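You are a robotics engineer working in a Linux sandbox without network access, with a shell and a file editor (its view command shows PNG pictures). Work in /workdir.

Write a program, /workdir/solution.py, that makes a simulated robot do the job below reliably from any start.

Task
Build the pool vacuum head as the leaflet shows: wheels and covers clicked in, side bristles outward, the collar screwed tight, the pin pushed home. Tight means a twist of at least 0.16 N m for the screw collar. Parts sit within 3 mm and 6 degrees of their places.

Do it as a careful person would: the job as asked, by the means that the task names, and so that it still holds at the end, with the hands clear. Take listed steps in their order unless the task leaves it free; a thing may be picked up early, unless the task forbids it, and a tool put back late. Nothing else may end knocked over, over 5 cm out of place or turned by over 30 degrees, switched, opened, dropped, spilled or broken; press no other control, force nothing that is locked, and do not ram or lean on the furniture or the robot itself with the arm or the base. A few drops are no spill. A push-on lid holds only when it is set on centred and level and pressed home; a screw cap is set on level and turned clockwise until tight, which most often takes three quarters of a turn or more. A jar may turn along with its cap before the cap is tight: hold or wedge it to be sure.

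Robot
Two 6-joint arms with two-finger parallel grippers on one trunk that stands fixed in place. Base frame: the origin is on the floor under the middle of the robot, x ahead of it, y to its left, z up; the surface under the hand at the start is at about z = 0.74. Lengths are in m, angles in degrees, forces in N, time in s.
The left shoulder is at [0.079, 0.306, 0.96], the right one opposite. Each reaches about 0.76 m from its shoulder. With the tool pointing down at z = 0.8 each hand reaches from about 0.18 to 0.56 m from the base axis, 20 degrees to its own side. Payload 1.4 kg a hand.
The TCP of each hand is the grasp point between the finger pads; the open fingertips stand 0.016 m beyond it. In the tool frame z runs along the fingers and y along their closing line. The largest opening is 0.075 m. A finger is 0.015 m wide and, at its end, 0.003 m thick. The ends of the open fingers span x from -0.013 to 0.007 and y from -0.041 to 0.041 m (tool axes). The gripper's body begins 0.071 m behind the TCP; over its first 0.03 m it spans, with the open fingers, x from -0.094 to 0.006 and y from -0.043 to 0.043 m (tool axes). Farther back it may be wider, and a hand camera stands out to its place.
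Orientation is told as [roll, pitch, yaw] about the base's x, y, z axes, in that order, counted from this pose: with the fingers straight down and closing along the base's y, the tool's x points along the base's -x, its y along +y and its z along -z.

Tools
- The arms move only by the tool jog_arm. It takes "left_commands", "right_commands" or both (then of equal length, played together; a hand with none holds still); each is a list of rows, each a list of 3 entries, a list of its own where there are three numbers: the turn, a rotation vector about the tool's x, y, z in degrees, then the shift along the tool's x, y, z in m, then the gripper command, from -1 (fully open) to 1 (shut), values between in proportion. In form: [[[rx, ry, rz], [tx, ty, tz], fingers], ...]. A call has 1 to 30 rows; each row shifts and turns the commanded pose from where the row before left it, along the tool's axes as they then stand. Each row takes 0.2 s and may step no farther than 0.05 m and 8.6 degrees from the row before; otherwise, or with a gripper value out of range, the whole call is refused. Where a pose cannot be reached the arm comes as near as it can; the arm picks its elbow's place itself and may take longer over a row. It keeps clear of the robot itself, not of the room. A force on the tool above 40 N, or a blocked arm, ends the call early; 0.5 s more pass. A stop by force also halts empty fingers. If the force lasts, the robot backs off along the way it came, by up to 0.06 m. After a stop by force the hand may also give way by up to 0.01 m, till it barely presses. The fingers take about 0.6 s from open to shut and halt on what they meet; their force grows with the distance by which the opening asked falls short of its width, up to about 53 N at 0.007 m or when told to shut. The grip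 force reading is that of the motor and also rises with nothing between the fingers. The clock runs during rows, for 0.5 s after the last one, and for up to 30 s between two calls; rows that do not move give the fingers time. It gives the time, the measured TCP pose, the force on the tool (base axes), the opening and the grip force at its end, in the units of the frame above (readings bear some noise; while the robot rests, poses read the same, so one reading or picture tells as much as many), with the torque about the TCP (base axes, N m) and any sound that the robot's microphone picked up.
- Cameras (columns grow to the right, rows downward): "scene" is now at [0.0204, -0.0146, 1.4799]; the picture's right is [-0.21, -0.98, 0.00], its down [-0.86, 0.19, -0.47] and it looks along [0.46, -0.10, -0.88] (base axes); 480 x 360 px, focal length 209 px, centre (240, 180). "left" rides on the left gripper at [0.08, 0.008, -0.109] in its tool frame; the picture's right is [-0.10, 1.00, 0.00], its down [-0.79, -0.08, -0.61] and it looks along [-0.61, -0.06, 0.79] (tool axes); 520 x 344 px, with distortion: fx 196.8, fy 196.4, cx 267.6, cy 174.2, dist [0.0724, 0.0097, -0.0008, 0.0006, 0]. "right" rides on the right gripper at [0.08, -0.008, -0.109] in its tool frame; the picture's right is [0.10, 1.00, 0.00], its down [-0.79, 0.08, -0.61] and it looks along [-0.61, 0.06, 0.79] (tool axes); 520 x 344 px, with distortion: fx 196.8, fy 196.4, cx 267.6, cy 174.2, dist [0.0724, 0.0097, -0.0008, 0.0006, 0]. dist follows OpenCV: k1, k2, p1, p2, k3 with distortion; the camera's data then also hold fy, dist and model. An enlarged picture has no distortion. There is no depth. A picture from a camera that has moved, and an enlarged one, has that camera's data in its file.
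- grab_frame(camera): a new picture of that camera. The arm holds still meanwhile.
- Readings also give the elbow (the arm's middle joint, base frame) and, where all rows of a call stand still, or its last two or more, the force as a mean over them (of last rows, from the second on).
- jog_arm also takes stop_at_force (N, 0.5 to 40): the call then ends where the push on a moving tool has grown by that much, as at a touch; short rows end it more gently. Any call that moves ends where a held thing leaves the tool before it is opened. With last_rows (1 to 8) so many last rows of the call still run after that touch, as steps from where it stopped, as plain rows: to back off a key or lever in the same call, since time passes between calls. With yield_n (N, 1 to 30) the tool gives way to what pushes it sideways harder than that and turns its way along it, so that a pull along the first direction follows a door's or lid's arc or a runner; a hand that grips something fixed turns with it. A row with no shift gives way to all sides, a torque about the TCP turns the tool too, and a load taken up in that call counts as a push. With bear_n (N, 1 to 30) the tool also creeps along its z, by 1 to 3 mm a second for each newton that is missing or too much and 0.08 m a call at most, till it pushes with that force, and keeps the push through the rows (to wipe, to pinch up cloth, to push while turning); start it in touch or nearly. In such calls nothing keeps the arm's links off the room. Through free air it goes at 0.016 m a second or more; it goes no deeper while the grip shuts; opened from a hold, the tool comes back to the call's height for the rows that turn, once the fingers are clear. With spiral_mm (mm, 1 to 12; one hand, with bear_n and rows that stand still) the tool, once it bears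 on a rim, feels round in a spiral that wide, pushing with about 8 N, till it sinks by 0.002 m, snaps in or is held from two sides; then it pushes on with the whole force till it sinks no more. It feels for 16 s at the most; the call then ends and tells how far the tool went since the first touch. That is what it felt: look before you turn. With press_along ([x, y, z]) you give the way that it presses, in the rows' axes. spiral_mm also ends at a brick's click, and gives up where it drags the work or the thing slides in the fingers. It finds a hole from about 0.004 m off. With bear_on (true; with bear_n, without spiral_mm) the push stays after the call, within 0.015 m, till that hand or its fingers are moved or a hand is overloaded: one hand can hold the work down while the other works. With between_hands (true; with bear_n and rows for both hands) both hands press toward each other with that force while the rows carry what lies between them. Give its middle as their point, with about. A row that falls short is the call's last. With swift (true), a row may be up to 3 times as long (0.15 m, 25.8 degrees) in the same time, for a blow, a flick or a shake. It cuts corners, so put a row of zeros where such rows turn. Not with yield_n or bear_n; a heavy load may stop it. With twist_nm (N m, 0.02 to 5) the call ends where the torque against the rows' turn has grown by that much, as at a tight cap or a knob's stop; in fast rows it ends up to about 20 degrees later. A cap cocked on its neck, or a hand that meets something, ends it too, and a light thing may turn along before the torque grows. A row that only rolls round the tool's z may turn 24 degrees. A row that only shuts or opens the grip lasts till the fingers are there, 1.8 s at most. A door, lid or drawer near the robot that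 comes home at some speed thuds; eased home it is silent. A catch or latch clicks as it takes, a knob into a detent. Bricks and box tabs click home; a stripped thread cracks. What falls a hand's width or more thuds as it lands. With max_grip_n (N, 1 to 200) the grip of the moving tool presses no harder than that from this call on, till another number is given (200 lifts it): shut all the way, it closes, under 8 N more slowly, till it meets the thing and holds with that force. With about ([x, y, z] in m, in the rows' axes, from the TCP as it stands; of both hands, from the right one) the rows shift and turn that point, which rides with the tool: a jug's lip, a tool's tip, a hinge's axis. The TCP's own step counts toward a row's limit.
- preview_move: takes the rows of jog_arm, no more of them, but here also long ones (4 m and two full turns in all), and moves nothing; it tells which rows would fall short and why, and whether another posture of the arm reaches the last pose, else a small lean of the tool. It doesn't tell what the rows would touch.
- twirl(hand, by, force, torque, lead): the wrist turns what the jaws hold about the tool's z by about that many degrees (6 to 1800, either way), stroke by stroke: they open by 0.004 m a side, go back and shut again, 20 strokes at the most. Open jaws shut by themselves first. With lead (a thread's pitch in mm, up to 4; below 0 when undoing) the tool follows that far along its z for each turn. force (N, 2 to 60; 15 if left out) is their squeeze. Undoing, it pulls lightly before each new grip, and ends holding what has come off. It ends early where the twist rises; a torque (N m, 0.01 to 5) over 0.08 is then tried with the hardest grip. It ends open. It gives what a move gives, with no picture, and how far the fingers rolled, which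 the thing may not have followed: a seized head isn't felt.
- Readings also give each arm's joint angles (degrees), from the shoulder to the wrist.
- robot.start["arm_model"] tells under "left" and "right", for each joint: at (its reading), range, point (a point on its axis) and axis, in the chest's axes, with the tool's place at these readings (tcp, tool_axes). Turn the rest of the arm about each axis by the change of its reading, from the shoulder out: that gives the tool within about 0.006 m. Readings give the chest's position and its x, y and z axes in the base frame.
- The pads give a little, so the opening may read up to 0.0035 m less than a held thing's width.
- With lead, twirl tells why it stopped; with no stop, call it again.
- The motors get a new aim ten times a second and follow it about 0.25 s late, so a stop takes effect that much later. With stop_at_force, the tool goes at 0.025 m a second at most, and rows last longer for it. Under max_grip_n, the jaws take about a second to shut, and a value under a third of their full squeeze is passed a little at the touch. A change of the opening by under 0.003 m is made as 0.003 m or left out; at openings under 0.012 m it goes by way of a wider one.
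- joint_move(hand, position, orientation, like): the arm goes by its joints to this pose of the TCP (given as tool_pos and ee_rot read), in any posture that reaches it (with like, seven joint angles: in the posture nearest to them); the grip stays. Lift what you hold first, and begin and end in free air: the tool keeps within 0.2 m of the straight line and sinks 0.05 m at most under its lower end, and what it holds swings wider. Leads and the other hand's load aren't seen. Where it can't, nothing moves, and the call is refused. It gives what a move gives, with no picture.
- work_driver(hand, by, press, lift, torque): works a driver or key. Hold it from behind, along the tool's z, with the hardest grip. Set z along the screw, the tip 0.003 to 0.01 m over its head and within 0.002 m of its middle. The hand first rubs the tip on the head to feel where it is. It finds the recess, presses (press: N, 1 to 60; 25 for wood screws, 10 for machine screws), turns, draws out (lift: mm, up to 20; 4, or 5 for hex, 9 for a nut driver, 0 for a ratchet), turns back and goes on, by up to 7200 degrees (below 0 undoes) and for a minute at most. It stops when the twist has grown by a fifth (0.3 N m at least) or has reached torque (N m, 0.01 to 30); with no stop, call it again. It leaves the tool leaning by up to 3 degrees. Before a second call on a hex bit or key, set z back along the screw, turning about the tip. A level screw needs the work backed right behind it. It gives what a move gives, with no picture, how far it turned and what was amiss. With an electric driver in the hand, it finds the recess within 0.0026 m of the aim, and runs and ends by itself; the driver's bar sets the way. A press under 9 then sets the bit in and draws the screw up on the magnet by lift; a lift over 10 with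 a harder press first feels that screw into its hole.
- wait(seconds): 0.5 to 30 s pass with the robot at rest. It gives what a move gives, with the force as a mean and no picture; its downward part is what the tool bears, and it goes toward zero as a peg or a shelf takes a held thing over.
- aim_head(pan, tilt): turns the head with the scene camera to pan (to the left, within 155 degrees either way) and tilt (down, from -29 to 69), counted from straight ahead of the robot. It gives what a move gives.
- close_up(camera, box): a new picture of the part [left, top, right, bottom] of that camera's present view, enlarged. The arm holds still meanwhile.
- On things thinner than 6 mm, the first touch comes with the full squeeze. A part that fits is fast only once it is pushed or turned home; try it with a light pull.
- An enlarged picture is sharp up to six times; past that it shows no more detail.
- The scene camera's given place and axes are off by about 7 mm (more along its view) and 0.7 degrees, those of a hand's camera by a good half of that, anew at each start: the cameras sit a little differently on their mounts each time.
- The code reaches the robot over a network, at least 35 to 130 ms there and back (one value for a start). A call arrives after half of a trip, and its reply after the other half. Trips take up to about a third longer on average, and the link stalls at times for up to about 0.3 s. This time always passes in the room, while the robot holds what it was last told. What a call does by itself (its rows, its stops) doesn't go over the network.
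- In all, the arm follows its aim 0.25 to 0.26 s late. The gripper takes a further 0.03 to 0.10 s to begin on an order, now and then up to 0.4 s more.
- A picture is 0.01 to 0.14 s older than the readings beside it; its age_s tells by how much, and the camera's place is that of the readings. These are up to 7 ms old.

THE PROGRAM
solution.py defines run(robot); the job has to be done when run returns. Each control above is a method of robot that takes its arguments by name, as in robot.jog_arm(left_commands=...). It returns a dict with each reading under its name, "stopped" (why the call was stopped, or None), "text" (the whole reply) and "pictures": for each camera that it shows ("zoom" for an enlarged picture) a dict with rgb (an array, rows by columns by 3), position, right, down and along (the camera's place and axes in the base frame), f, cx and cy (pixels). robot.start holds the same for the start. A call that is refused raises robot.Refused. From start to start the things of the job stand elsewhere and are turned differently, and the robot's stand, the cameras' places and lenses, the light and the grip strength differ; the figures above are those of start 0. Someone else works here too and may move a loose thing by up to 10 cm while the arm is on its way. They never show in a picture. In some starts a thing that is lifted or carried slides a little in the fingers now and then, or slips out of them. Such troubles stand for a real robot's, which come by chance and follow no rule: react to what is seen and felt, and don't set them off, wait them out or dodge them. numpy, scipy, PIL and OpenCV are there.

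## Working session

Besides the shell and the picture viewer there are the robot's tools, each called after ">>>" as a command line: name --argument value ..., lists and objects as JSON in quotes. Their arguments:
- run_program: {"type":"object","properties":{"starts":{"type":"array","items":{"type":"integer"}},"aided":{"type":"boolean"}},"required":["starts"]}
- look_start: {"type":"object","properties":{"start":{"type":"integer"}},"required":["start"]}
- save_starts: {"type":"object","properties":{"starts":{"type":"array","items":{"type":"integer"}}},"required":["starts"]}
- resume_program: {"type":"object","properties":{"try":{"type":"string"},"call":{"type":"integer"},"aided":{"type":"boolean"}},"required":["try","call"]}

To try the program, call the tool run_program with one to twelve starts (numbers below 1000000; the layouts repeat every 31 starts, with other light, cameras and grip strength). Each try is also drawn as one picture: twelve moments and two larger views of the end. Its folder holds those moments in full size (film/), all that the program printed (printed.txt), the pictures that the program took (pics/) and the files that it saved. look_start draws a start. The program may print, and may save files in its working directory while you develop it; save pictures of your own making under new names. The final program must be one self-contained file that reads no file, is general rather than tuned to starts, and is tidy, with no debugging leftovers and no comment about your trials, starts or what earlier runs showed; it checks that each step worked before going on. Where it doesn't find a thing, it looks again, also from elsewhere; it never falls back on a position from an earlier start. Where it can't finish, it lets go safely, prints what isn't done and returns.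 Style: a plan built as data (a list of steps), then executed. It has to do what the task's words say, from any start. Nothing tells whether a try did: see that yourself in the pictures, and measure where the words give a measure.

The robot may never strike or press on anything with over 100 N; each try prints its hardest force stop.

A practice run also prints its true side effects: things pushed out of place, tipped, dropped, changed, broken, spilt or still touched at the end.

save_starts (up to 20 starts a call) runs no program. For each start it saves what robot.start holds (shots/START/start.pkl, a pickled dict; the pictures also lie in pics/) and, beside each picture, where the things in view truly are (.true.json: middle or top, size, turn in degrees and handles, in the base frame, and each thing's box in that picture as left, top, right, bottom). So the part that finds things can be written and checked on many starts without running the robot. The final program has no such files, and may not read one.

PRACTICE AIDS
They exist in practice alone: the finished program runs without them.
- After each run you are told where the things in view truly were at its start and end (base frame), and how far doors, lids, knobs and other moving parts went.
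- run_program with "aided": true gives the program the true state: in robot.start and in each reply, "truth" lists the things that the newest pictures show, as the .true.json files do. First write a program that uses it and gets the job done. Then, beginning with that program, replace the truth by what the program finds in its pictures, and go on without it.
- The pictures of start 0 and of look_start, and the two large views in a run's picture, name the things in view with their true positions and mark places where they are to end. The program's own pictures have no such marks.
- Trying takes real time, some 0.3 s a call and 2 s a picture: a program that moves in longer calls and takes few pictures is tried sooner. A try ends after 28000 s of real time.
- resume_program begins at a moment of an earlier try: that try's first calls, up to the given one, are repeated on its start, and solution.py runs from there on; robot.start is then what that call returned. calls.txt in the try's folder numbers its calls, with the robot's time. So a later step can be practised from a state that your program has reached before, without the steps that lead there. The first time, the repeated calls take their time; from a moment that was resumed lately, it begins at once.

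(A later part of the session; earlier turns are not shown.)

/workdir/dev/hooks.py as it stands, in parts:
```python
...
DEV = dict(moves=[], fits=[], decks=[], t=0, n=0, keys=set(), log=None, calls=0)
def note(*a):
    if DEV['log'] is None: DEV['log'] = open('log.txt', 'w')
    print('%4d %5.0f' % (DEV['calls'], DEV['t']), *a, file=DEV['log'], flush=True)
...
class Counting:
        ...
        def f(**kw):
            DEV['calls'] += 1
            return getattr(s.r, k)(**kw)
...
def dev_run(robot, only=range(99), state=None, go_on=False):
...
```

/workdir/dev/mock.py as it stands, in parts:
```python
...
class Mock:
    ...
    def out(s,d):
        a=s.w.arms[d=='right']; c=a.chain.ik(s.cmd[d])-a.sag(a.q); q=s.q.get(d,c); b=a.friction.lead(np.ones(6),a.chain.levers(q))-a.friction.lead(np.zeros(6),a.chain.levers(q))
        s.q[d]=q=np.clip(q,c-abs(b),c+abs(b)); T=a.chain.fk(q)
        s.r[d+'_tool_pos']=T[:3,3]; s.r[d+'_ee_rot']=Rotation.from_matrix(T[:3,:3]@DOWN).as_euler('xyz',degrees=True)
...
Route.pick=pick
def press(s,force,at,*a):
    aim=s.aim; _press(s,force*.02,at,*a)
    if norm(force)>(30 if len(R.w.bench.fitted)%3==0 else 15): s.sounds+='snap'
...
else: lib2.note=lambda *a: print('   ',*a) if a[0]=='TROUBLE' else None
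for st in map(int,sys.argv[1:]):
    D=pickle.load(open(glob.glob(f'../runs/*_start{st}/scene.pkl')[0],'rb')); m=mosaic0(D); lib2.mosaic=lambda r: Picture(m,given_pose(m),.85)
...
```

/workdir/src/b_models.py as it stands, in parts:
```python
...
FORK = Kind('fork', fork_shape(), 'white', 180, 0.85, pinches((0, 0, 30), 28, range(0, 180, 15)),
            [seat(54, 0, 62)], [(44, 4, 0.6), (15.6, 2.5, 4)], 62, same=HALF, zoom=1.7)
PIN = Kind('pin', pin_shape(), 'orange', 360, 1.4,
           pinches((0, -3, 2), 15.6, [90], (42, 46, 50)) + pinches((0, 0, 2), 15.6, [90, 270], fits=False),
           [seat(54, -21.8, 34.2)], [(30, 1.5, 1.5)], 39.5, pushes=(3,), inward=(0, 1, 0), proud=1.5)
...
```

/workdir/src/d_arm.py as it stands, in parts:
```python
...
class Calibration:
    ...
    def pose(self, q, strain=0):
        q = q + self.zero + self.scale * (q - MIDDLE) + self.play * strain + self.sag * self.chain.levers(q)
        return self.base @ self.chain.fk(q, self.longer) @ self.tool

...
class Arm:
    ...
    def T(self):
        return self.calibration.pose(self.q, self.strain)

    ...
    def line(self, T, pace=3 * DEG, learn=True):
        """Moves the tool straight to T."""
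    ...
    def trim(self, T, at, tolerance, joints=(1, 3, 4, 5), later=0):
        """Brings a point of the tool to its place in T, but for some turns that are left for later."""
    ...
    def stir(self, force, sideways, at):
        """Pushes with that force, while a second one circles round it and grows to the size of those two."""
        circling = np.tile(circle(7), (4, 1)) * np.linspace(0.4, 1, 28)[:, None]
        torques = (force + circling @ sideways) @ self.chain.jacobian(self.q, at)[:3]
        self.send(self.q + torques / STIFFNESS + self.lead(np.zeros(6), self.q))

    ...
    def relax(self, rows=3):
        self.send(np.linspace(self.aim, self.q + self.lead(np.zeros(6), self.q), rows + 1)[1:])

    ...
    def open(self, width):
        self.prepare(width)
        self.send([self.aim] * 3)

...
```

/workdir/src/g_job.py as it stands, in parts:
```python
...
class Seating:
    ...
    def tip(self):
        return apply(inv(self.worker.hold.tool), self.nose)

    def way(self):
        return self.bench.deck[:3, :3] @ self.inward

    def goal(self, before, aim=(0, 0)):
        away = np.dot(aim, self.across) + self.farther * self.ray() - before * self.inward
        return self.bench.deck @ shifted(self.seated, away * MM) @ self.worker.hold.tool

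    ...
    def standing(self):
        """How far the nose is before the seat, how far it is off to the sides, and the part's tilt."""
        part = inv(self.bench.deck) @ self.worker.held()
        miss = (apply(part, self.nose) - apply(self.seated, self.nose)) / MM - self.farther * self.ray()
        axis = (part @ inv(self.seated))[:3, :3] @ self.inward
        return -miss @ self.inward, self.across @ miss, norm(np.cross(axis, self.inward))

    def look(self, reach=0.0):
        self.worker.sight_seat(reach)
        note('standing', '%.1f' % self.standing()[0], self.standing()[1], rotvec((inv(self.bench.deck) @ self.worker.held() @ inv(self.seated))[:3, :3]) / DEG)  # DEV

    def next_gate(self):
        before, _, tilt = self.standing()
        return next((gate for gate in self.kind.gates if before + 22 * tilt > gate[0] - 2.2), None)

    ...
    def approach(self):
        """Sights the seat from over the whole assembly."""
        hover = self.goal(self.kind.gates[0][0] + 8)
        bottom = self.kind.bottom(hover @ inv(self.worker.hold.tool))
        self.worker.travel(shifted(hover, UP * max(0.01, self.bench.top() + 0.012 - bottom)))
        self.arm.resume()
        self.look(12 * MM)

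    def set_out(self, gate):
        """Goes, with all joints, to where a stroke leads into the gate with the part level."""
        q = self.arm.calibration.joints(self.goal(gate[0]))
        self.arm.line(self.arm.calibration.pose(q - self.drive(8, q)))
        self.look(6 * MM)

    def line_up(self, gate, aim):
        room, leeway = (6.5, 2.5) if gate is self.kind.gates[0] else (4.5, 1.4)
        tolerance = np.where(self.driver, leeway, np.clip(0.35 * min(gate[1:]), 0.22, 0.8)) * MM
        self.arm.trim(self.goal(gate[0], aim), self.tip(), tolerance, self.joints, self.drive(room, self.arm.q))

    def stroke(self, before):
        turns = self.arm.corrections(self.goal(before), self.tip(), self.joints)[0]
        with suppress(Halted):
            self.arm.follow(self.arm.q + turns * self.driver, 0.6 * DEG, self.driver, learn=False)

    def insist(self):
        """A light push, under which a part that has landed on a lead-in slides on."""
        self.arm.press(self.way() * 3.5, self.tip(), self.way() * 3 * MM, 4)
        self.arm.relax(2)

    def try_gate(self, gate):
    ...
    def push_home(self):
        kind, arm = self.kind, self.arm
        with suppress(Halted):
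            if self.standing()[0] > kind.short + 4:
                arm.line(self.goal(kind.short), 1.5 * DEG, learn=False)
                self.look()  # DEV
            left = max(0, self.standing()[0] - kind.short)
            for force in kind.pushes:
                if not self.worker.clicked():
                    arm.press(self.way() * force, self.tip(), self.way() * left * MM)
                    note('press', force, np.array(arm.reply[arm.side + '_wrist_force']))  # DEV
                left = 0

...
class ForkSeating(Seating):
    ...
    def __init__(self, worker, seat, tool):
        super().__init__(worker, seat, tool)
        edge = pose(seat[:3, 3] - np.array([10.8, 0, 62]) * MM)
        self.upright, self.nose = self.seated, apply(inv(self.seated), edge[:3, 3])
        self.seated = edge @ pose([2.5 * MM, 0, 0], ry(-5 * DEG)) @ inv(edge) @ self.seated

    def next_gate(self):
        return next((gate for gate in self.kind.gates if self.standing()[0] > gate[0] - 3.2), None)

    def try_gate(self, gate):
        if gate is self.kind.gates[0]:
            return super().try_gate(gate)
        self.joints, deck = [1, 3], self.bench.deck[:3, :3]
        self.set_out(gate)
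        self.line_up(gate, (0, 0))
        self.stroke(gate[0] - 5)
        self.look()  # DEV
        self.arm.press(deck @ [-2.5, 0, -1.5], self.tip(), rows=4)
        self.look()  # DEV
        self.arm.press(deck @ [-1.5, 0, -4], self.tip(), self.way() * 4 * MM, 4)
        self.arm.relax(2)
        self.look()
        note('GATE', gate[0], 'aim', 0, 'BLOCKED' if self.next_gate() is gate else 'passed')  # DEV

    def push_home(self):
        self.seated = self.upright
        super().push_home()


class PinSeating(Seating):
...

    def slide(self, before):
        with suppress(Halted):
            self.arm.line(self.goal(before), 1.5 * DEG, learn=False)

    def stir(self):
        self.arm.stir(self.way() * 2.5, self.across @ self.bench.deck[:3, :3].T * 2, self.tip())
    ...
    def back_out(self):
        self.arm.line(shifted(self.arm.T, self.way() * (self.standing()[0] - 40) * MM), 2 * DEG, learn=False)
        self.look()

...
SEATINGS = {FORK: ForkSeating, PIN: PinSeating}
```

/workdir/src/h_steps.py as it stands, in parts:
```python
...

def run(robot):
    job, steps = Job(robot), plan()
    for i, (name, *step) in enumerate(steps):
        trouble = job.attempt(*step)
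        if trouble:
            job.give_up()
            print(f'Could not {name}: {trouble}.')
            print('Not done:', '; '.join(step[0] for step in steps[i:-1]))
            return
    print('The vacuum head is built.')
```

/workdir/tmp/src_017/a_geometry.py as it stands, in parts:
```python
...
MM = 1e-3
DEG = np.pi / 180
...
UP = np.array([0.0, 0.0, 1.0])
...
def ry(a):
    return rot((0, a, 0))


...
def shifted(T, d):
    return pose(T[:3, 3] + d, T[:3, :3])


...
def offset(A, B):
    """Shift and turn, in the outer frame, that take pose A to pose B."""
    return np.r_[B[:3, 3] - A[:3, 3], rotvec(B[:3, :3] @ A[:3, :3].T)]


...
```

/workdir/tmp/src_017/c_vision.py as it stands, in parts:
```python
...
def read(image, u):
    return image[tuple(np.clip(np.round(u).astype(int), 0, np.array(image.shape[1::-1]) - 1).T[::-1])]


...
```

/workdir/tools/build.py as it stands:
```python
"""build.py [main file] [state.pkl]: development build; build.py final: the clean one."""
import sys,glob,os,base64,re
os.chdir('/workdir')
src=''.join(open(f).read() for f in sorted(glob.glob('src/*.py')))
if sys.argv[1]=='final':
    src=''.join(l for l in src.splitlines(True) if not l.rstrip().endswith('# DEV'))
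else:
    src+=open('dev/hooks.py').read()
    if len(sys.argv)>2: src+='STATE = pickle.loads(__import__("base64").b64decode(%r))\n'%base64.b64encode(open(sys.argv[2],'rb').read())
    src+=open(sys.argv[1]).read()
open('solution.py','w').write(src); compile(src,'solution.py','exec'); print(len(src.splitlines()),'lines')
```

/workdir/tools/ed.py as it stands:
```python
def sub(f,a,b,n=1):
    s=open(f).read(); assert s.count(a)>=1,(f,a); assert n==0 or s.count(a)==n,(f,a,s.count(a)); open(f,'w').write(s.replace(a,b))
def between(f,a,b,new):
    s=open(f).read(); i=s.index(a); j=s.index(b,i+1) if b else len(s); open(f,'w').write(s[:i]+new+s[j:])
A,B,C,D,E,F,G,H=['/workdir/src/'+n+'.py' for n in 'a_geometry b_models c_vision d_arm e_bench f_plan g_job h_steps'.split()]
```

```bash
cd /workdir/tools && python -c "
from ed import *
sub(G,'part.T[2, 3] + high * MM]','part.T[2, 3] + max(3, high) * MM]')" && cd ../dev; export OMP_NUM_THREADS=1; (V=best\ hold,TROUBLE python mock.py 31 33 35 | grep -v "^fit\|^find\|^take\|^screw" &  python mock.py 32 34 37; wait)
```

```text
32 missing [] 32 calls 415 time 1080 cpu 14 relays
34 missing ['brush'] 34 calls 466 time 1212 cpu 17 relays weight brush brush
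37 missing [] 37 calls 430 time 1143 cpu 17 relays cover brush
31 missing ['pin'] fit the wheel no. 1
   best hold -0.5 1 right [ 13.79  12.73 134.73  31.4   85.13 -76.81] [ 13.79  12.73 134.73  31.4   85.13 -76.81]
   best hold -0.5 1 left [ 46.24  51.16  71.68  53.51  86.59 -43.  ] [ 46.24  51.16  71.68  53.51  86.59 -43.  ]
   best hold -0.5 1 right [ 47.33  32.17 106.59  37.6   86.57 -43.21] [ 47.33  32.17 106.59  37.6   86.57 -43.21]
   best hold -3.2 11 right [ 37.07  24.85 115.45  39.71  90.   -83.57] [ 28.21  32.6  102.99  44.42  90.     7.56]
31 calls 474 time 1243 cpu 31 relays wheel wheel wheel cover
33 missing [] fit the wheel no. 1
   best hold -0.5 1 right [ 27.65  15.69 130.72  31.31  85.55 -62.79] [ 27.65  15.69 130.72  31.31  85.55 -62.79]
   best hold -0.5 1 left [ 40.45  40.32  91.33  45.07  86.23 -48.92] [ 40.45  40.32  91.33  45.07  86.23 -48.92]
   best hold -0.5 1 right [ 47.04  51.02  72.95  52.39  86.56 -43.37] [ 47.04  51.02  72.95  52.39  86.56 -43.37]
   best hold -3.2 11 right [ 45.92  32.06 103.85  44.09  90.   -74.6 ] [36.99 38.47 92.98 48.55 90.   16.47]
33 calls 444 time 1168 cpu 27 relays wheel cover
35 missing [] fit the wheel no. 1
   best hold 0.2 1 right [ 24.15  33.86 102.49  41.64  85.42 -66.3 ] [ 24.15  33.86 102.49  41.64  85.42 -66.3 ]
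   best hold -0.5 1 left [ 30.3   55.76  62.98  58.7   85.71 -59.06] [ 30.3   55.76  62.98  58.7   85.71 -59.06]
   best hold 0.2 1 right [ 35.79  60.92  54.5   49.51  69.81 -52.05] [ 35.79  60.92  54.5   49.51  69.81 -52.05]
   best hold -3.1 11 right [ 34.45  49.86  71.52  49.63  85.62 -25.74] [32.03 49.59 71.81 55.39 99.48 71.23]
35 calls 475 time 1223 cpu 28 relays wheel wheel brush brushTraceback (most recent call last):
  File "/workdir/dev/mock.py", line 81, in <module>
    tr=w.attempt(*step)
  File "/workdir/dev/../src/h_steps.py", line 139, in attempt
    return action(self, *arguments)
  File "/workdir/dev/../src/h_steps.py", line 57, in mount
    self.bring(kind)
    ~~~~~~~~~~^^^^^^
  File "/workdir/dev/../src/h_steps.py", line 47, in bring
    return SEATINGS.get(kind, Seating)(self, seat, tool).run()
           ~~~~~~~~~~~~~~~~~~~~~~~~~~~~~~~~~~~~~~~~~~~~~~~~~^^
  File "/workdir/dev/../src/g_job.py", line 476, in run
    self.try_gate(gate)
    ~~~~~~~~~~~~~^^^^^^
  File "/workdir/dev/../src/g_job.py", line 501, in try_gate
    self.arm.press(deck @ [-2.5, 0, -1.5], self.tip(), rows=4)
    ~~~~~~~~~~~~~~^^^^^^^^^^^^^^^^^^^^^^^^^^^^^^^^^^^^^^^^^^^^
TypeError: press() got an unexpected keyword argument 'rows'
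Traceback (most recent call last):
  File "/workdir/dev/mock.py", line 81, in <module>
    tr=w.attempt(*step)
  File "/workdir/dev/../src/h_steps.py", line 139, in attempt
    return action(self, *arguments)
  File "/workdir/dev/../src/h_steps.py", line 57, in mount
    self.bring(kind)
    ~~~~~~~~~~^^^^^^
  File "/workdir/dev/../src/h_steps.py", line 47, in bring
    return SEATINGS.get(kind, Seating)(self, seat, tool).run()
           ~~~~~~~~~~~~~~~~~~~~~~~~~~~~~~~~~~~~~~~~~~~~~~~~~^^
  File "/workdir/dev/../src/g_job.py", line 476, in run
    self.try_gate(gate)
    ~~~~~~~~~~~~~^^^^^^
  File "/workdir/dev/../src/g_job.py", line 501, in try_gate
    self.arm.press(deck @ [-2.5, 0, -1.5], self.tip(), rows=4)
    ~~~~~~~~~~~~~~^^^^^^^^^^^^^^^^^^^^^^^^^^^^^^^^^^^^^^^^^^^^
TypeError: press() got an unexpected keyword argument 'rows'
Traceback (most recent call last):
  File "/workdir/dev/mock.py", line 81, in <module>
    tr=w.attempt(*step)
  File "/workdir/dev/../src/h_steps.py", line 139, in attempt
    return action(self, *arguments)
  File "/workdir/dev/../src/h_steps.py", line 57, in mount
    self.bring(kind)
    ~~~~~~~~~~^^^^^^
  File "/workdir/dev/../src/h_steps.py", line 47, in bring
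    return SEATINGS.get(kind, Seating)(self, seat, tool).run()
           ~~~~~~~~~~~~~~~~~~~~~~~~~~~~~~~~~~~~~~~~~~~~~~~~~^^
  File "/workdir/dev/../src/g_job.py", line 476, in run
    self.try_gate(gate)
    ~~~~~~~~~~~~~^^^^^^
  File "/workdir/dev/../src/g_job.py", line 501, in try_gate
    self.arm.press(deck @ [-2.5, 0, -1.5], self.tip(), rows=4)
    ~~~~~~~~~~~~~~^^^^^^^^^^^^^^^^^^^^^^^^^^^^^^^^^^^^^^^^^^^^
TypeError: press() got an unexpected keyword argument 'rows'
Traceback (most recent call last):
  File "/workdir/dev/mock.py", line 81, in <module>
    tr=w.attempt(*step)
  File "/workdir/dev/../src/h_steps.py", line 139, in attempt
    return action(self, *arguments)
  File "/workdir/dev/../src/h_steps.py", line 57, in mount
    self.bring(kind)
    ~~~~~~~~~~^^^^^^
  File "/workdir/dev/../src/h_steps.py", line 47, in bring
    return SEATINGS.get(kind, Seating)(self, seat, tool).run()
           ~~~~~~~~~~~~~~~~~~~~~~~~~~~~~~~~~~~~~~~~~~~~~~~~~^^
  File "/workdir/dev/../src/g_job.py", line 476, in run
    self.try_gate(gate)
    ~~~~~~~~~~~~~^^^^^^
  File "/workdir/dev/../src/g_job.py", line 501, in try_gate
    self.arm.press(deck @ [-2.5, 0, -1.5], self.tip(), rows=4)
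    ~~~~~~~~~~~~~~^^^^^^^^^^^^^^^^^^^^^^^^^^^^^^^^^^^^^^^^^^^^
TypeError: press() got an unexpected keyword argument 'rows'
Traceback (most recent call last):
  File "/workdir/dev/mock.py", line 81, in <module>
    tr=w.attempt(*step)
  File "/workdir/dev/../src/h_steps.py", line 139, in attempt
    return action(self, *arguments)
  File "/workdir/dev/../src/h_steps.py", line 57, in mount
    self.bring(kind)
    ~~~~~~~~~~^^^^^^
  File "/workdir/dev/../src/h_steps.py", line 47, in bring
    return SEATINGS.get(kind, Seating)(self, seat, tool).run()
           ~~~~~~~~~~~~~~~~~~~~~~~~~~~~~~~~~~~~~~~~~~~~~~~~~^^
  File "/workdir/dev/../src/g_job.py", line 476, in run
    self.try_gate(gate)
    ~~~~~~~~~~~~~^^^^^^
  File "/workdir/dev/../src/g_job.py", line 501, in try_gate
    self.arm.press(deck @ [-2.5, 0, -1.5], self.tip(), rows=4)
    ~~~~~~~~~~~~~~^^^^^^^^^^^^^^^^^^^^^^^^^^^^^^^^^^^^^^^^^^^^
TypeError: press() got an unexpected keyword argument 'rows'
Traceback (most recent call last):
  File "/workdir/dev/mock.py", line 81, in <module>
    tr=w.attempt(*step)
  File "/workdir/dev/../src/h_steps.py", line 139, in attempt
    return action(self, *arguments)
  File "/workdir/dev/../src/h_steps.py", line 57, in mount
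    self.bring(kind)
    ~~~~~~~~~~^^^^^^
  File "/workdir/dev/../src/h_steps.py", line 47, in bring
    return SEATINGS.get(kind, Seating)(self, seat, tool).run()
           ~~~~~~~~~~~~~~~~~~~~~~~~~~~~~~~~~~~~~~~~~~~~~~~~~^^
  File "/workdir/dev/../src/g_job.py", line 476, in run
    self.try_gate(gate)
    ~~~~~~~~~~~~~^^^^^^
  File "/workdir/dev/../src/g_job.py", line 501, in try_gate
    self.arm.press(deck @ [-2.5, 0, -1.5], self.tip(), rows=4)
    ~~~~~~~~~~~~~~^^^^^^^^^^^^^^^^^^^^^^^^^^^^^^^^^^^^^^^^^^^^
TypeError: press() got an unexpected keyword argument 'rows'
```

```bash
cd /workdir/dev && sed -i 's/def press(s,force,at,\*a):/def press(s,force,at,*a,**k):/' mock.py && cat > x19.py <<'E'
class ForkTrials(ForkSeating):
    def run(self):
        tilted = self.seated
        for trial in range(3):
            note('TRIAL fork', trial); self.seated = tilted; self.joints = [1, 3, 4, 5]
            self.approach(); self.set_out(self.kind.gates[0])
            for _ in range(8):
                gate = self.next_gate()
                if gate is None:
                    self.push_home(); self.arm.relax(); self.look(); break
                self.try_gate(gate)
            note('RESULT fork', trial, _, '%.1f' % self.standing()[0])
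            self.arm.line(shifted(self.arm.T, UP * 0.025), 1.5 * DEG, learn=False)
        self.seated = tilted; self.joints = [1, 3, 4, 5]
        super().run()
class PinTrials(PinSeating):
    def run(self):
        gate = self.kind.gates[0]
        for trial in range(9):
            v = 'ABC'[trial % 3]; note('TRIAL pin', trial, v); out = []; d0 = self.bench.deck
            def see(tag):
                self.look(); b, m, t = self.standing(); out.append('%s%.1f(%.1f,%.1f)' % (tag, b, *m)); return b
            self.approach(); d0 = self.bench.deck; self.set_out(gate); aim = (0, -0.3)
            if v == 'B':
                self.arm.line(self.goal(35, aim)); self.look()
                for _ in range(2):
                    self.arm.trim(self.goal(33, aim), self.tip(), 0.6 * MM, self.joints); see('t')
            else:
                self.line_up(gate, aim); self.look(); self.line_up(gate, aim); self.stroke(gate[0] - 2); see('s')
            if v == 'C':
                self.stir(); see('w')
            self.slide(4); b = see('l')
            if b > 19:
                self.stir(); see('w'); self.slide(4); b = see('l')
            if b < 19:
                if b > 4: self.slide(0); b = see('l')
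                self.arm.press(self.way() * 3, self.tip(), self.way() * max(0, b) * MM, 4); self.arm.relax(2); see('p')
            note('RESULT pin', v, *out, 'deck', offset(d0, self.bench.deck)[[0, 1, 5]] / [MM, MM, DEG])
            self.back_out()
        super().run()
SEATINGS.update({FORK: ForkTrials, PIN: PinTrials})
def run(robot):
    dev_run(robot, [0, 5, 6, 7, 8, *range(15, 23)], go_on=True)
E
export OMP_NUM_THREADS=1; cat > mockx.py <<'E'
import sys,re
x=open(sys.argv.pop(1)).read(); s=open('mock.py').read()
x=x[:x.index('def run(robot)')]
s=s.replace("for st in map(int","exec(%r,lib2.__dict__)\nfor st in map(int"%x)
exec(s)
E
(python mock.py 31 33 35 &  V=RESULT\ pin,RESULT\ fork,TROUBLE python mockx.py x19.py 32 | grep -v "^fit"; wait)
```

```text
find the parts and calibrate the arms
32 missing [] fit the wheel no. 1
screw the collar tight
   RESULT fork 0 7 54.8
   RESULT fork 1 7 54.9
   RESULT fork 2 7 49.6
   TROUBLE Trouble('the fork does not go in')
   RESULT fork 0 7 55.3
   RESULT fork 1 7 48.8
   RESULT fork 2 7 49.5
   TROUBLE Trouble('the fork does not go in')
   RESULT fork 0 7 55.3
   RESULT fork 1 7 48.8
   RESULT fork 2 7 49.5
   TROUBLE Trouble('the fork does not go in')
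   RESULT fork 0 7 55.3
   RESULT fork 1 7 48.8
   RESULT fork 2 7 49.4
   TROUBLE Trouble('the fork does not go in')
   RESULT fork 0 7 55.3
   RESULT fork 1 7 48.8
   RESULT fork 2 7 49.4
   TROUBLE Trouble('the fork does not go in')
32 FAILED fit the fork Trouble('the fork does not go in')
32 calls 1625 time 3077 cpu 31 relays fork fork fork fork
31 missing ['pin']     TROUBLE Trouble('the fork does not go in')
    TROUBLE Trouble('the fork does not go in')
    TROUBLE Trouble('the fork does not go in')
    TROUBLE Trouble('the fork does not go in')
    TROUBLE Trouble('the fork does not go in')
31 FAILED fit the fork Trouble('the fork does not go in')
31 calls 1076 time 2268 cpu 41 relays wheel wheel wheel cover fork fork fork fork
33 missing []     TROUBLE Trouble('the fork does not go in')
    TROUBLE Trouble('the fork does not go in')
    TROUBLE Trouble('the fork does not go in')
    TROUBLE Trouble('the fork does not go in')
    TROUBLE Trouble('the fork does not go in')
33 FAILED fit the fork Trouble('the fork does not go in')
33 calls 834 time 1825 cpu 32 relays wheel cover fork fork fork fork
35 missing []     TROUBLE Trouble('the fork does not go in')
    TROUBLE Trouble('the fork does not go in')
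    TROUBLE Trouble('the fork does not go in')
    TROUBLE Trouble('the fork does not go in')
    TROUBLE Trouble('the fork does not go in')
35 FAILED fit the fork Trouble('the fork does not go in')
35 calls 773 time 1732 cpu 32 relays wheel wheel brush brush fork fork fork fork
```

```bash
cd /workdir/dev && export OMP_NUM_THREADS=1; V=standing,GATE,trim,place python mock.py 32 | sed -n '/fit the fork/,$p' | head -24
```

```text
fit the fork
   trim 1 [ 0.   -0.02  0.    0.   -0.    0.02]
   place True [ 422.27 -109.15  858.83] q [ 29.71  30.07  93.5   46.23 107.2   57.32]
   standing 108.7 [ 0.62 -1.24] [-0.03 -0.   -0.19]
   standing 52.0 [3.48 0.44] [ 0.59 -1.05 -0.19]
   trim 1 [ 0.    1.53  0.   -0.01  0.   -0.19]
   standing 51.9 [2.76 1.74] [ 0.85 -0.9  -0.11]
   trim 0 [ 0.    1.53  0.   -0.01  0.   -0.19]
   standing 35.7 [-3.1  -1.69] [-0.37  1.2  -0.11]
   GATE 44 aim [0. 0.] passed
   standing 23.5 [3.31 2.06] [ 0.86 -0.9  -0.11]
   trim 11 [ 0.   -1.43  0.    1.47  0.    0.  ]
   standing 60.3 [1.19 0.82] [ 2.22 -3.23 -0.1 ]
   standing 60.3 [1.19 0.82] [ 2.22 -3.23 -0.1 ]
   standing 60.3 [1.19 0.82] [ 2.22 -3.23 -0.1 ]
   GATE 15.6 aim 0 passed
   standing 51.9 [2.64 1.67] [ 0.84 -0.87 -0.11]
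   trim 5 [ 0.   -2.46  0.    0.05  0.    0.  ]
   standing 57.6 [-0.01  0.12] [ 0.86 -0.9  -0.11]
   trim 0 [ 0.   -2.48  0.    0.05  0.    0.  ]
   standing 57.6 [-0.01  0.12] [ 0.86 -0.9  -0.11]
   standing 57.6 [-0.01  0.12] [ 0.86 -0.9  -0.11]
   GATE 44 aim [0. 0.] BLOCKED farther -2.1
   trim 1 [ 0.   -2.47  0.    0.09  0.    0.  ]Traceback (most recent call last):
  File "/workdir/dev/mock.py", line 85, in <module>
    print(st,'calls',R.calls,'time %.0f'%R.t,'cpu %.0f'%(time.time()-t0),'relays',*RELAYS,flush=True); RELAYS.clear()
    ~~~~~^^^^^^^^^^^^^^^^^^^^^^^^^^^^^^^^^^^^^^^^^^^^^^^^^^^^^^^^^^^^^^^^^^^^^^^^^^^^^^^^^^^^^^^^^^^^
BrokenPipeError: [Errno 32] Broken pipe
Exception ignored on flushing sys.stdout:
BrokenPipeError: [Errno 32] Broken pipe
```

```bash
cd /workdir/tools && cat > /tmp/e3.py <<'E'
from ed import *
between(G,"        self.joints, deck = [1, 3]","        note('GATE', gate[0], 'aim', 0",'''        self.slide(gate[0] + 4)
        self.look()
        self.slide(gate[0] - 5)
        self.look()  # DEV
        self.slide(gate[0] - 6, (-7, 0))
        self.look()  # DEV
        self.arm.press(self.bench.deck[:3, :3] @ [-2, 0, -4], self.tip(), self.way() * 3 * MM, 4)
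        self.arm.relax(2)
        self.look()
''')
sub(G,"pose([2.5 * MM, 0, 0], ry(-5 * DEG))","pose([4 * MM, 0, 0], ry(-6 * DEG))")
sub(G,"self.standing()[0] > gate[0] - 3.2)","self.standing()[0] > gate[0] - 3.6)")
sub(G,'''    def slide(self, before):
        with suppress(Halted):
            self.arm.line(self.goal(before), 1.5 * DEG, learn=False)

''','')
sub(G,'''    def insist(self):''','''    def slide(self, before, aim=(0, 0)):
        with suppress(Halted):
            self.arm.line(self.goal(before, aim), 1.5 * DEG, learn=False)

    def insist(self):''')
sub(G,"                arm.line(self.goal(kind.short), 1.5 * DEG, learn=False)\n","                self.slide(kind.short)\n")
E
PYTHONPATH=. python /tmp/e3.py; cd ../dev; sed -i 's/; self.joints = \[1, 3, 4, 5\]//' x19.py; export OMP_NUM_THREADS=1; (python mock.py 31 33 &  V=RESULT\ pin,RESULT\ fork,TROUBLE python mockx.py x19.py 32 | grep -v "^fit"; wait)
```

```text
find the parts and calibrate the arms
32 missing [] fit the wheel no. 1
screw the collar tight
   RESULT fork 0 2 -0.0
   RESULT fork 1 2 -0.0
   RESULT fork 2 2 -0.0
   RESULT pin A s28.2(-1.1,-0.3) l3.9(0.7,-0.1) p2.9(0.1,-0.1) deck [0. 0. 0.]
   RESULT pin B t33.0(0.3,0.2) t33.0(0.3,0.2) l3.8(1.0,0.7) p2.9(0.5,0.7) deck [0. 0. 0.]
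   RESULT pin C s28.2(-1.1,-0.3) w28.2(-1.1,-0.3) l3.9(0.7,-0.0) p2.9(0.2,-0.0) deck [0. 0. 0.]
   RESULT pin A s28.2(-1.1,-0.3) l3.9(0.7,0.0) p2.9(0.2,0.0) deck [0. 0. 0.]
   RESULT pin B t33.0(0.3,0.2) t33.0(0.3,0.2) l3.8(1.0,0.7) p2.9(0.5,0.7) deck [0. 0. 0.]
   RESULT pin C s28.2(-1.1,-0.3) w28.2(-1.1,-0.3) l3.9(0.7,-0.0) p2.9(0.2,-0.0) deck [0. 0. 0.]
   RESULT pin A s28.2(-1.1,-0.3) l3.9(0.7,0.0) p2.9(0.2,0.0) deck [0. 0. 0.]
   RESULT pin B t33.0(0.3,0.2) t33.0(0.3,0.2) l3.8(1.0,0.7) p2.9(0.5,0.7) deck [0. 0. 0.]
   RESULT pin C s28.2(-1.1,-0.3) w28.2(-1.1,-0.3) l3.9(0.7,-0.0) p2.9(0.2,-0.0) deck [0. 0. 0.]
take the hands clear
32 calls 567 time 1413 cpu 25 relays pin
31 missing ['pin'] 31 calls 505 time 1336 cpu 35 relays wheel wheel wheel cover pin
33 missing [] 33 calls 470 time 1233 cpu 33 relays wheel cover pin
```

```bash
cd /workdir/dev; export OMP_NUM_THREADS=1; (python mock.py 34 35 36 37 38 39 40 41 42 > ../tmp/mk1.txt 2>&1 &  python mock.py 43 44 45 46 47 48 49 50 > ../tmp/mk2.txt 2>&1; wait); cat ../tmp/mk1.txt ../tmp/mk2.txt | cut -c1-200
```

```text
34 missing ['brush'] 34 calls 491 time 1280 cpu 20 relays weight brush brush pin
35 missing [] 35 calls 491 time 1268 cpu 28 relays wheel wheel brush brush
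36 missing [] 36 calls 494 time 1290 cpu 22 relays brush fork ASIDE(265,107) brush
37 missing [] 37 calls 468 time 1235 cpu 17 relays cover brush pin
38 missing [] 38 calls 441 time 1126 cpu 16 relays brush
39 missing [] 39 calls 475 time 1245 cpu 18 relays PULL-weight cover brush pin
40 missing [] 40 calls 459 time 1201 cpu 17 relays brush pin
41 missing [] 41 calls 528 time 1382 cpu 35 relays wheel wheel wheel weight PULL-cover brush pin
42 missing [] 42 calls 451 time 1170 cpu 15 relays weight
43 missing [] 43 calls 477 time 1259 cpu 30 relays wheel wheel weight pin
44 missing [] 44 calls 456 time 1197 cpu 23 relays wheel pin
45 missing [] 45 calls 497 time 1283 cpu 27 relays wheel wheel weight weight cover
46 missing [] 46 calls 426 time 1134 cpu 13 relays
47 missing [] 47 calls 452 time 1200 cpu 17 relays brush PULL-pin
48 missing [] 48 calls 452 time 1179 cpu 25 relays wheel
49 missing [] 49 calls 486 time 1268 cpu 17 relays cover brush pin
50 missing [] 50 calls 525 time 1390 cpu 33 relays wheel wheel weight fork ASIDE(312,-599) PULL-pin PULL-pin pin
```

```bash
cd /workdir && python tools/build.py dev/x19.py
```

```text
2414 lines
```

>>> run_program --starts '[63,66,70,78,81]'

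```text
start 63: the program ran to its end; ended at 2016 s after 1227 calls; force stops 0; side effects: vac rack was pushed out of place; vac pin is still touched; picture: runs/019_start63/film.png
truly, at the start (base frame, m): vacuum head deck middle [0.381, -0.106, 0.771], turned -90.0 degrees; ballast weight middle [0.278, 0.285, 0.748], turned -24.0 degrees; ballast weight middle [0.387, 0.45, 0.748], turned -81.0 degrees; ballast weight middle [0.335, 0.357, 0.748], turned -68.0 degrees; ballast weight middle [0.626, 0.396, 0.748], turned -109.0 degrees; side brush middle [0.3, -0.452, 0.752], turned -93.0 degrees; side brush middle [0.479, -0.367, 0.752], turned 149.0 degrees; slip ring middle [0.525, 0.025, 0.756], turned -108.0 degrees; hose swivel middle [0.549, -0.109, 0.769], turned -87.0 degrees; pole fork middle [0.561, -0.296, 0.802], turned -109.0 degrees; fork pin middle [0.569, -0.375, 0.748], turned 80.0 degrees; vacuum wheel middle [0.307, 0.095, 0.76], turned 167.0 degrees; weight cover middle [0.269, -0.364, 0.748], turned 57.0 degrees; vacuum wheel middle [0.254, 0.2, 0.76], turned 100.0 degrees; weight cover middle [0.264, -0.571, 0.748], turned 134.0 degrees; vacuum wheel middle [0.591, 0.152, 0.76], turned -34.0 degrees
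truly, at the end (base frame, m): vacuum head deck middle [0.345, 0.096, 0.771], turned -68.0 degrees; ballast weight middle [0.282, 0.153, 0.764], turned -68.0 degrees; ballast weight middle [0.35, 0.181, 0.764], turned 112.0 degrees; ballast weight middle [0.34, 0.011, 0.764], turned -68.0 degrees; ballast weight middle [0.407, 0.037, 0.764], turned 112.0 degrees; side brush middle [0.3, -0.452, 0.752], turned -93.0 degrees; side brush middle [0.468, -0.373, 0.752], turned 166.0 degrees; slip ring middle [0.345, 0.096, 0.792], turned -116.0 degrees; hose swivel middle [0.345, 0.096, 0.824], turned 12.0 degrees; pole fork middle [0.395, 0.117, 0.818], turned -68.0 degrees; fork pin middle [-0.017, -0.566, 0.955], turned 75.0 degrees; vacuum wheel middle [0.247, 0.119, 0.76], turned -158.0 degrees; weight cover middle [0.269, -0.364, 0.748], turned 57.0 degrees; vacuum wheel middle [0.229, 0.251, 0.76], turned 112.0 degrees; weight cover middle [0.264, -0.571, 0.748], turned 134.0 degrees; vacuum wheel middle [0.591, 0.152, 0.76], turned -34.0 degrees
FAILED fit the pin Trouble('there is no place within reach for it')

start 66: the program ran to its end; ended at 1260 s after 677 calls; force stops 0; side effects: none; picture: runs/019_start66/film.png
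truly, at the start (base frame, m): vacuum head deck middle [0.452, -0.035, 0.771], turned -90.0 degrees; ballast weight middle [0.399, 0.461, 0.748], turned -92.0 degrees; ballast weight middle [0.33, 0.289, 0.748], turned -152.0 degrees; ballast weight middle [0.324, 0.167, 0.748], turned -17.0 degrees; ballast weight middle [0.351, 0.38, 0.748], turned 21.0 degrees; side brush middle [0.68, -0.354, 0.752], turned -11.0 degrees; side brush middle [0.482, -0.381, 0.752], turned 147.0 degrees; slip ring middle [0.606, 0.099, 0.756], turned -108.0 degrees; hose swivel middle [0.628, 0.007, 0.769], turned -58.0 degrees; pole fork middle [0.585, -0.216, 0.802], turned -61.0 degrees; fork pin middle [0.549, -0.292, 0.748], turned 163.0 degrees; vacuum wheel middle [0.507, 0.339, 0.76], turned -141.0 degrees; weight cover middle [0.437, -0.462, 0.748], turned -88.0 degrees; vacuum wheel middle [0.581, 0.36, 0.76], turned 54.0 degrees; weight cover middle [0.545, -0.457, 0.748], turned 39.0 degrees; vacuum wheel middle [0.674, 0.283, 0.76], turned 51.0 degrees
truly, at the end (base frame, m): vacuum head deck middle [0.45, -0.034, 0.771], turned -90.0 degrees; ballast weight middle [0.414, 0.044, 0.764], turned 90.0 degrees; ballast weight middle [0.487, 0.043, 0.764], turned 90.0 degrees; ballast weight middle [0.486, -0.111, 0.764], turned -90.0 degrees; ballast weight middle [0.414, -0.11, 0.764], turned -90.0 degrees; side brush middle [0.68, -0.354, 0.752], turned -11.0 degrees; side brush middle [0.482, -0.381, 0.752], turned 147.0 degrees; hose swivel middle [0.45, -0.034, 0.824], turned -138.0 degrees; pole fork middle [0.642, -0.169, 0.754], turned -48.0 degrees; fork pin middle [0.549, -0.292, 0.748], turned 163.0 degrees; vacuum wheel middle [0.507, 0.339, 0.76],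 turned -141.0 degrees; weight cover middle [0.437, -0.462, 0.748], turned -88.0 degrees; vacuum wheel middle [0.581, 0.36, 0.76], turned 54.0 degrees; weight cover middle [0.545, -0.457, 0.748], turned 39.0 degrees; vacuum wheel middle [0.674, 0.283, 0.76], turned 51.0 degrees; weight cover middle [0.357, -0.291, 0.748], turned 174.0 degrees
FAILED fit the fork Lost('the fork is not where it was')

start 70: the program ran to its end; ended at 1783 s after 1145 calls; force stops 0; side effects: vac rack was pushed out of place; picture: runs/019_start70/film.png
truly, at the start (base frame, m): vacuum head deck middle [0.416, 0.0, 0.771], turned -90.0 degrees; ballast weight middle [0.331, 0.54, 0.748], turned 53.0 degrees; ballast weight middle [0.714, 0.326, 0.748], turned 0.0 degrees; ballast weight middle [0.591, 0.376, 0.748], turned 160.0 degrees; ballast weight middle [0.532, 0.501, 0.748], turned 172.0 degrees; side brush middle [0.513, -0.444, 0.752], turned 178.0 degrees; side brush middle [0.392, -0.309, 0.752], turned -64.0 degrees; slip ring middle [0.577, 0.137, 0.756], turned -108.0 degrees; hose swivel middle [0.581, 0.024, 0.769], turned -61.0 degrees; pole fork middle [0.562, -0.195, 0.802], turned -83.0 degrees; fork pin middle [0.491, -0.238, 0.748], turned 139.0 degrees; vacuum wheel middle [0.484, 0.389, 0.76], turned -96.0 degrees; weight cover middle [0.307, -0.208, 0.748], turned -68.0 degrees; vacuum wheel middle [0.362, 0.45, 0.76], turned -121.0 degrees; weight cover middle [0.617, -0.298, 0.748], turned 102.0 degrees; vacuum wheel middle [0.632, 0.248, 0.76], turned -153.0 degrees
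truly, at the end (base frame, m): vacuum head deck middle [0.391, 0.141, 0.771], turned -81.0 degrees; ballast weight middle [0.367, 0.059, 0.764], turned -81.0 degrees; ballast weight middle [0.415, 0.222, 0.764], turned -81.0 degrees; ballast weight middle [0.439, 0.07, 0.764], turned 99.0 degrees; ballast weight middle [0.344, 0.211, 0.764], turned 99.0 degrees; side brush middle [0.513, -0.444, 0.752], turned 178.0 degrees; side brush middle [0.392, -0.309, 0.752], turned -64.0 degrees; slip ring middle [0.392, 0.141, 0.792], turned -84.0 degrees; hose swivel middle [0.392, 0.141, 0.824], turned 7.0 degrees; pole fork middle [0.444, 0.15, 0.818], turned -81.0 degrees; fork pin middle [0.447, 0.131, 0.789], turned -83.0 degrees; vacuum wheel middle [0.481, 0.39, 0.76], turned -92.0 degrees; weight cover middle [0.307, -0.208, 0.748], turned -68.0 degrees; vacuum wheel middle [0.362, 0.45, 0.76], turned -121.0 degrees; weight cover middle [0.617, -0.298, 0.748], turned 102.0 degrees; vacuum wheel middle [0.632, 0.248, 0.76], turned -153.0 degrees

start 78: the program ran to its end; ended at 2399 s after 1673 calls; force stops 0; side effects: vac pin is still touched; picture: runs/019_start78/film.png
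truly, at the start (base frame, m): vacuum head deck middle [0.381, 0.106, 0.771], turned -90.0 degrees; ballast weight middle [0.548, 0.512, 0.748], turned -25.0 degrees; ballast weight middle [0.365, 0.644, 0.748], turned 86.0 degrees; ballast weight middle [0.362, 0.481, 0.748], turned 2.0 degrees; ballast weight middle [0.584, 0.338, 0.748], turned 40.0 degrees; side brush middle [0.602, -0.203, 0.752], turned -39.0 degrees; side brush middle [0.578, -0.37, 0.752], turned 136.0 degrees; slip ring middle [0.536, 0.226, 0.756], turned -90.0 degrees; hose swivel middle [0.499, 0.149, 0.769], turned -92.0 degrees; pole fork middle [0.556, -0.092, 0.802], turned -103.0 degrees; fork pin middle [0.686, -0.23, 0.748], turned 131.0 degrees; vacuum wheel middle [0.467, 0.439, 0.76], turned 97.0 degrees; weight cover middle [0.453, -0.213, 0.748], turned 174.0 degrees; vacuum wheel middle [0.604, 0.582, 0.76], turned 154.0 degrees; weight cover middle [0.313, -0.171, 0.748], turned 142.0 degrees; vacuum wheel middle [0.247, 0.501, 0.76], turned -51.0 degrees
truly, at the end (base frame, m): vacuum head deck middle [0.374, 0.142, 0.771], turned -86.0 degrees; ballast weight middle [0.332, 0.216, 0.764], turned -86.0 degrees; ballast weight middle [0.415, 0.068, 0.764], turned -86.0 degrees; ballast weight middle [0.343, 0.062, 0.764], turned -86.0 degrees; ballast weight middle [0.404, 0.221, 0.764], turned -86.0 degrees; side brush middle [0.602, -0.203, 0.752], turned -39.0 degrees; side brush middle [0.578, -0.37, 0.752], turned 136.0 degrees; hose swivel middle [0.374, 0.142, 0.824], turned 95.0 degrees; pole fork middle [0.428, 0.147, 0.818], turned -86.0 degrees; fork pin middle [-0.012, -0.561, 0.952], turned 75.0 degrees; vacuum wheel middle [0.467, 0.439, 0.76], turned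 97.0 degrees; weight cover middle [0.453, -0.213, 0.748], turned 174.0 degrees; vacuum wheel middle [0.604, 0.582, 0.76], turned 154.0 degrees; weight cover middle [0.313, -0.171, 0.748], turned 142.0 degrees; vacuum wheel middle [0.247, 0.501, 0.76], turned -51.0 degrees; weight cover middle [0.425, -0.405, 0.748], turned 35.0 degrees
FAILED fit the pin Trouble('there is no place within reach for it')

start 81: the program ran to its end; ended at 1907 s after 1207 calls; force stops 0; side effects: none; picture: runs/019_start81/film.png
truly, at the start (base frame, m): vacuum head deck middle [0.452, -0.106, 0.771], turned -90.0 degrees; ballast weight middle [0.46, 0.229, 0.748], turned 8.0 degrees; ballast weight middle [0.423, 0.438, 0.748], turned -119.0 degrees; ballast weight middle [0.342, 0.308, 0.748], turned -12.0 degrees; ballast weight middle [0.511, 0.461, 0.748], turned -110.0 degrees; side brush middle [0.438, -0.505, 0.752], turned -91.0 degrees; side brush middle [0.623, -0.356, 0.752], turned 156.0 degrees; slip ring middle [0.604, 0.029, 0.756], turned -93.0 degrees; hose swivel middle [0.655, -0.085, 0.769], turned -61.0 degrees; pole fork middle [0.547, -0.329, 0.802], turned -110.0 degrees; fork pin middle [0.651, -0.423, 0.748], turned 78.0 degrees; vacuum wheel middle [0.705, 0.214, 0.76], turned 162.0 degrees; weight cover middle [0.386, -0.388, 0.748], turned -136.0 degrees; vacuum wheel middle [0.606, 0.274, 0.76], turned -108.0 degrees; weight cover middle [0.343, -0.53, 0.748], turned -56.0 degrees; vacuum wheel middle [0.543, 0.373, 0.76], turned 36.0 degrees
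truly, at the end (base frame, m): vacuum head deck middle [0.44, -0.108, 0.771], turned -97.0 degrees; ballast weight middle [0.466, -0.189, 0.764], turned 83.0 degrees; ballast weight middle [0.394, -0.179, 0.764], turned 83.0 degrees; ballast weight middle [0.485, -0.035, 0.764], turned -97.0 degrees; ballast weight middle [0.413, -0.027, 0.764], turned 83.0 degrees; side brush middle [0.438, -0.505, 0.752], turned -91.0 degrees; side brush middle [0.623, -0.356, 0.752], turned 156.0 degrees; slip ring middle [0.439, -0.107, 0.792], turned -77.0 degrees; hose swivel middle [0.44, -0.108, 0.824], turned -23.0 degrees; pole fork middle [0.493, -0.114, 0.818], turned -96.0 degrees; fork pin middle [0.575, -0.429, 0.748], turned 79.0 degrees; vacuum wheel middle [0.705, 0.214, 0.76], turned 162.0 degrees; weight cover middle [0.386, -0.388, 0.748], turned -136.0 degrees; vacuum wheel middle [0.606, 0.274, 0.76], turned -108.0 degrees; weight cover middle [0.343, -0.53, 0.748], turned -56.0 degrees; vacuum wheel middle [0.543, 0.373, 0.76], turned 36.0 degrees
FAILED fit the pin Trouble('the pin is out of reach')
```

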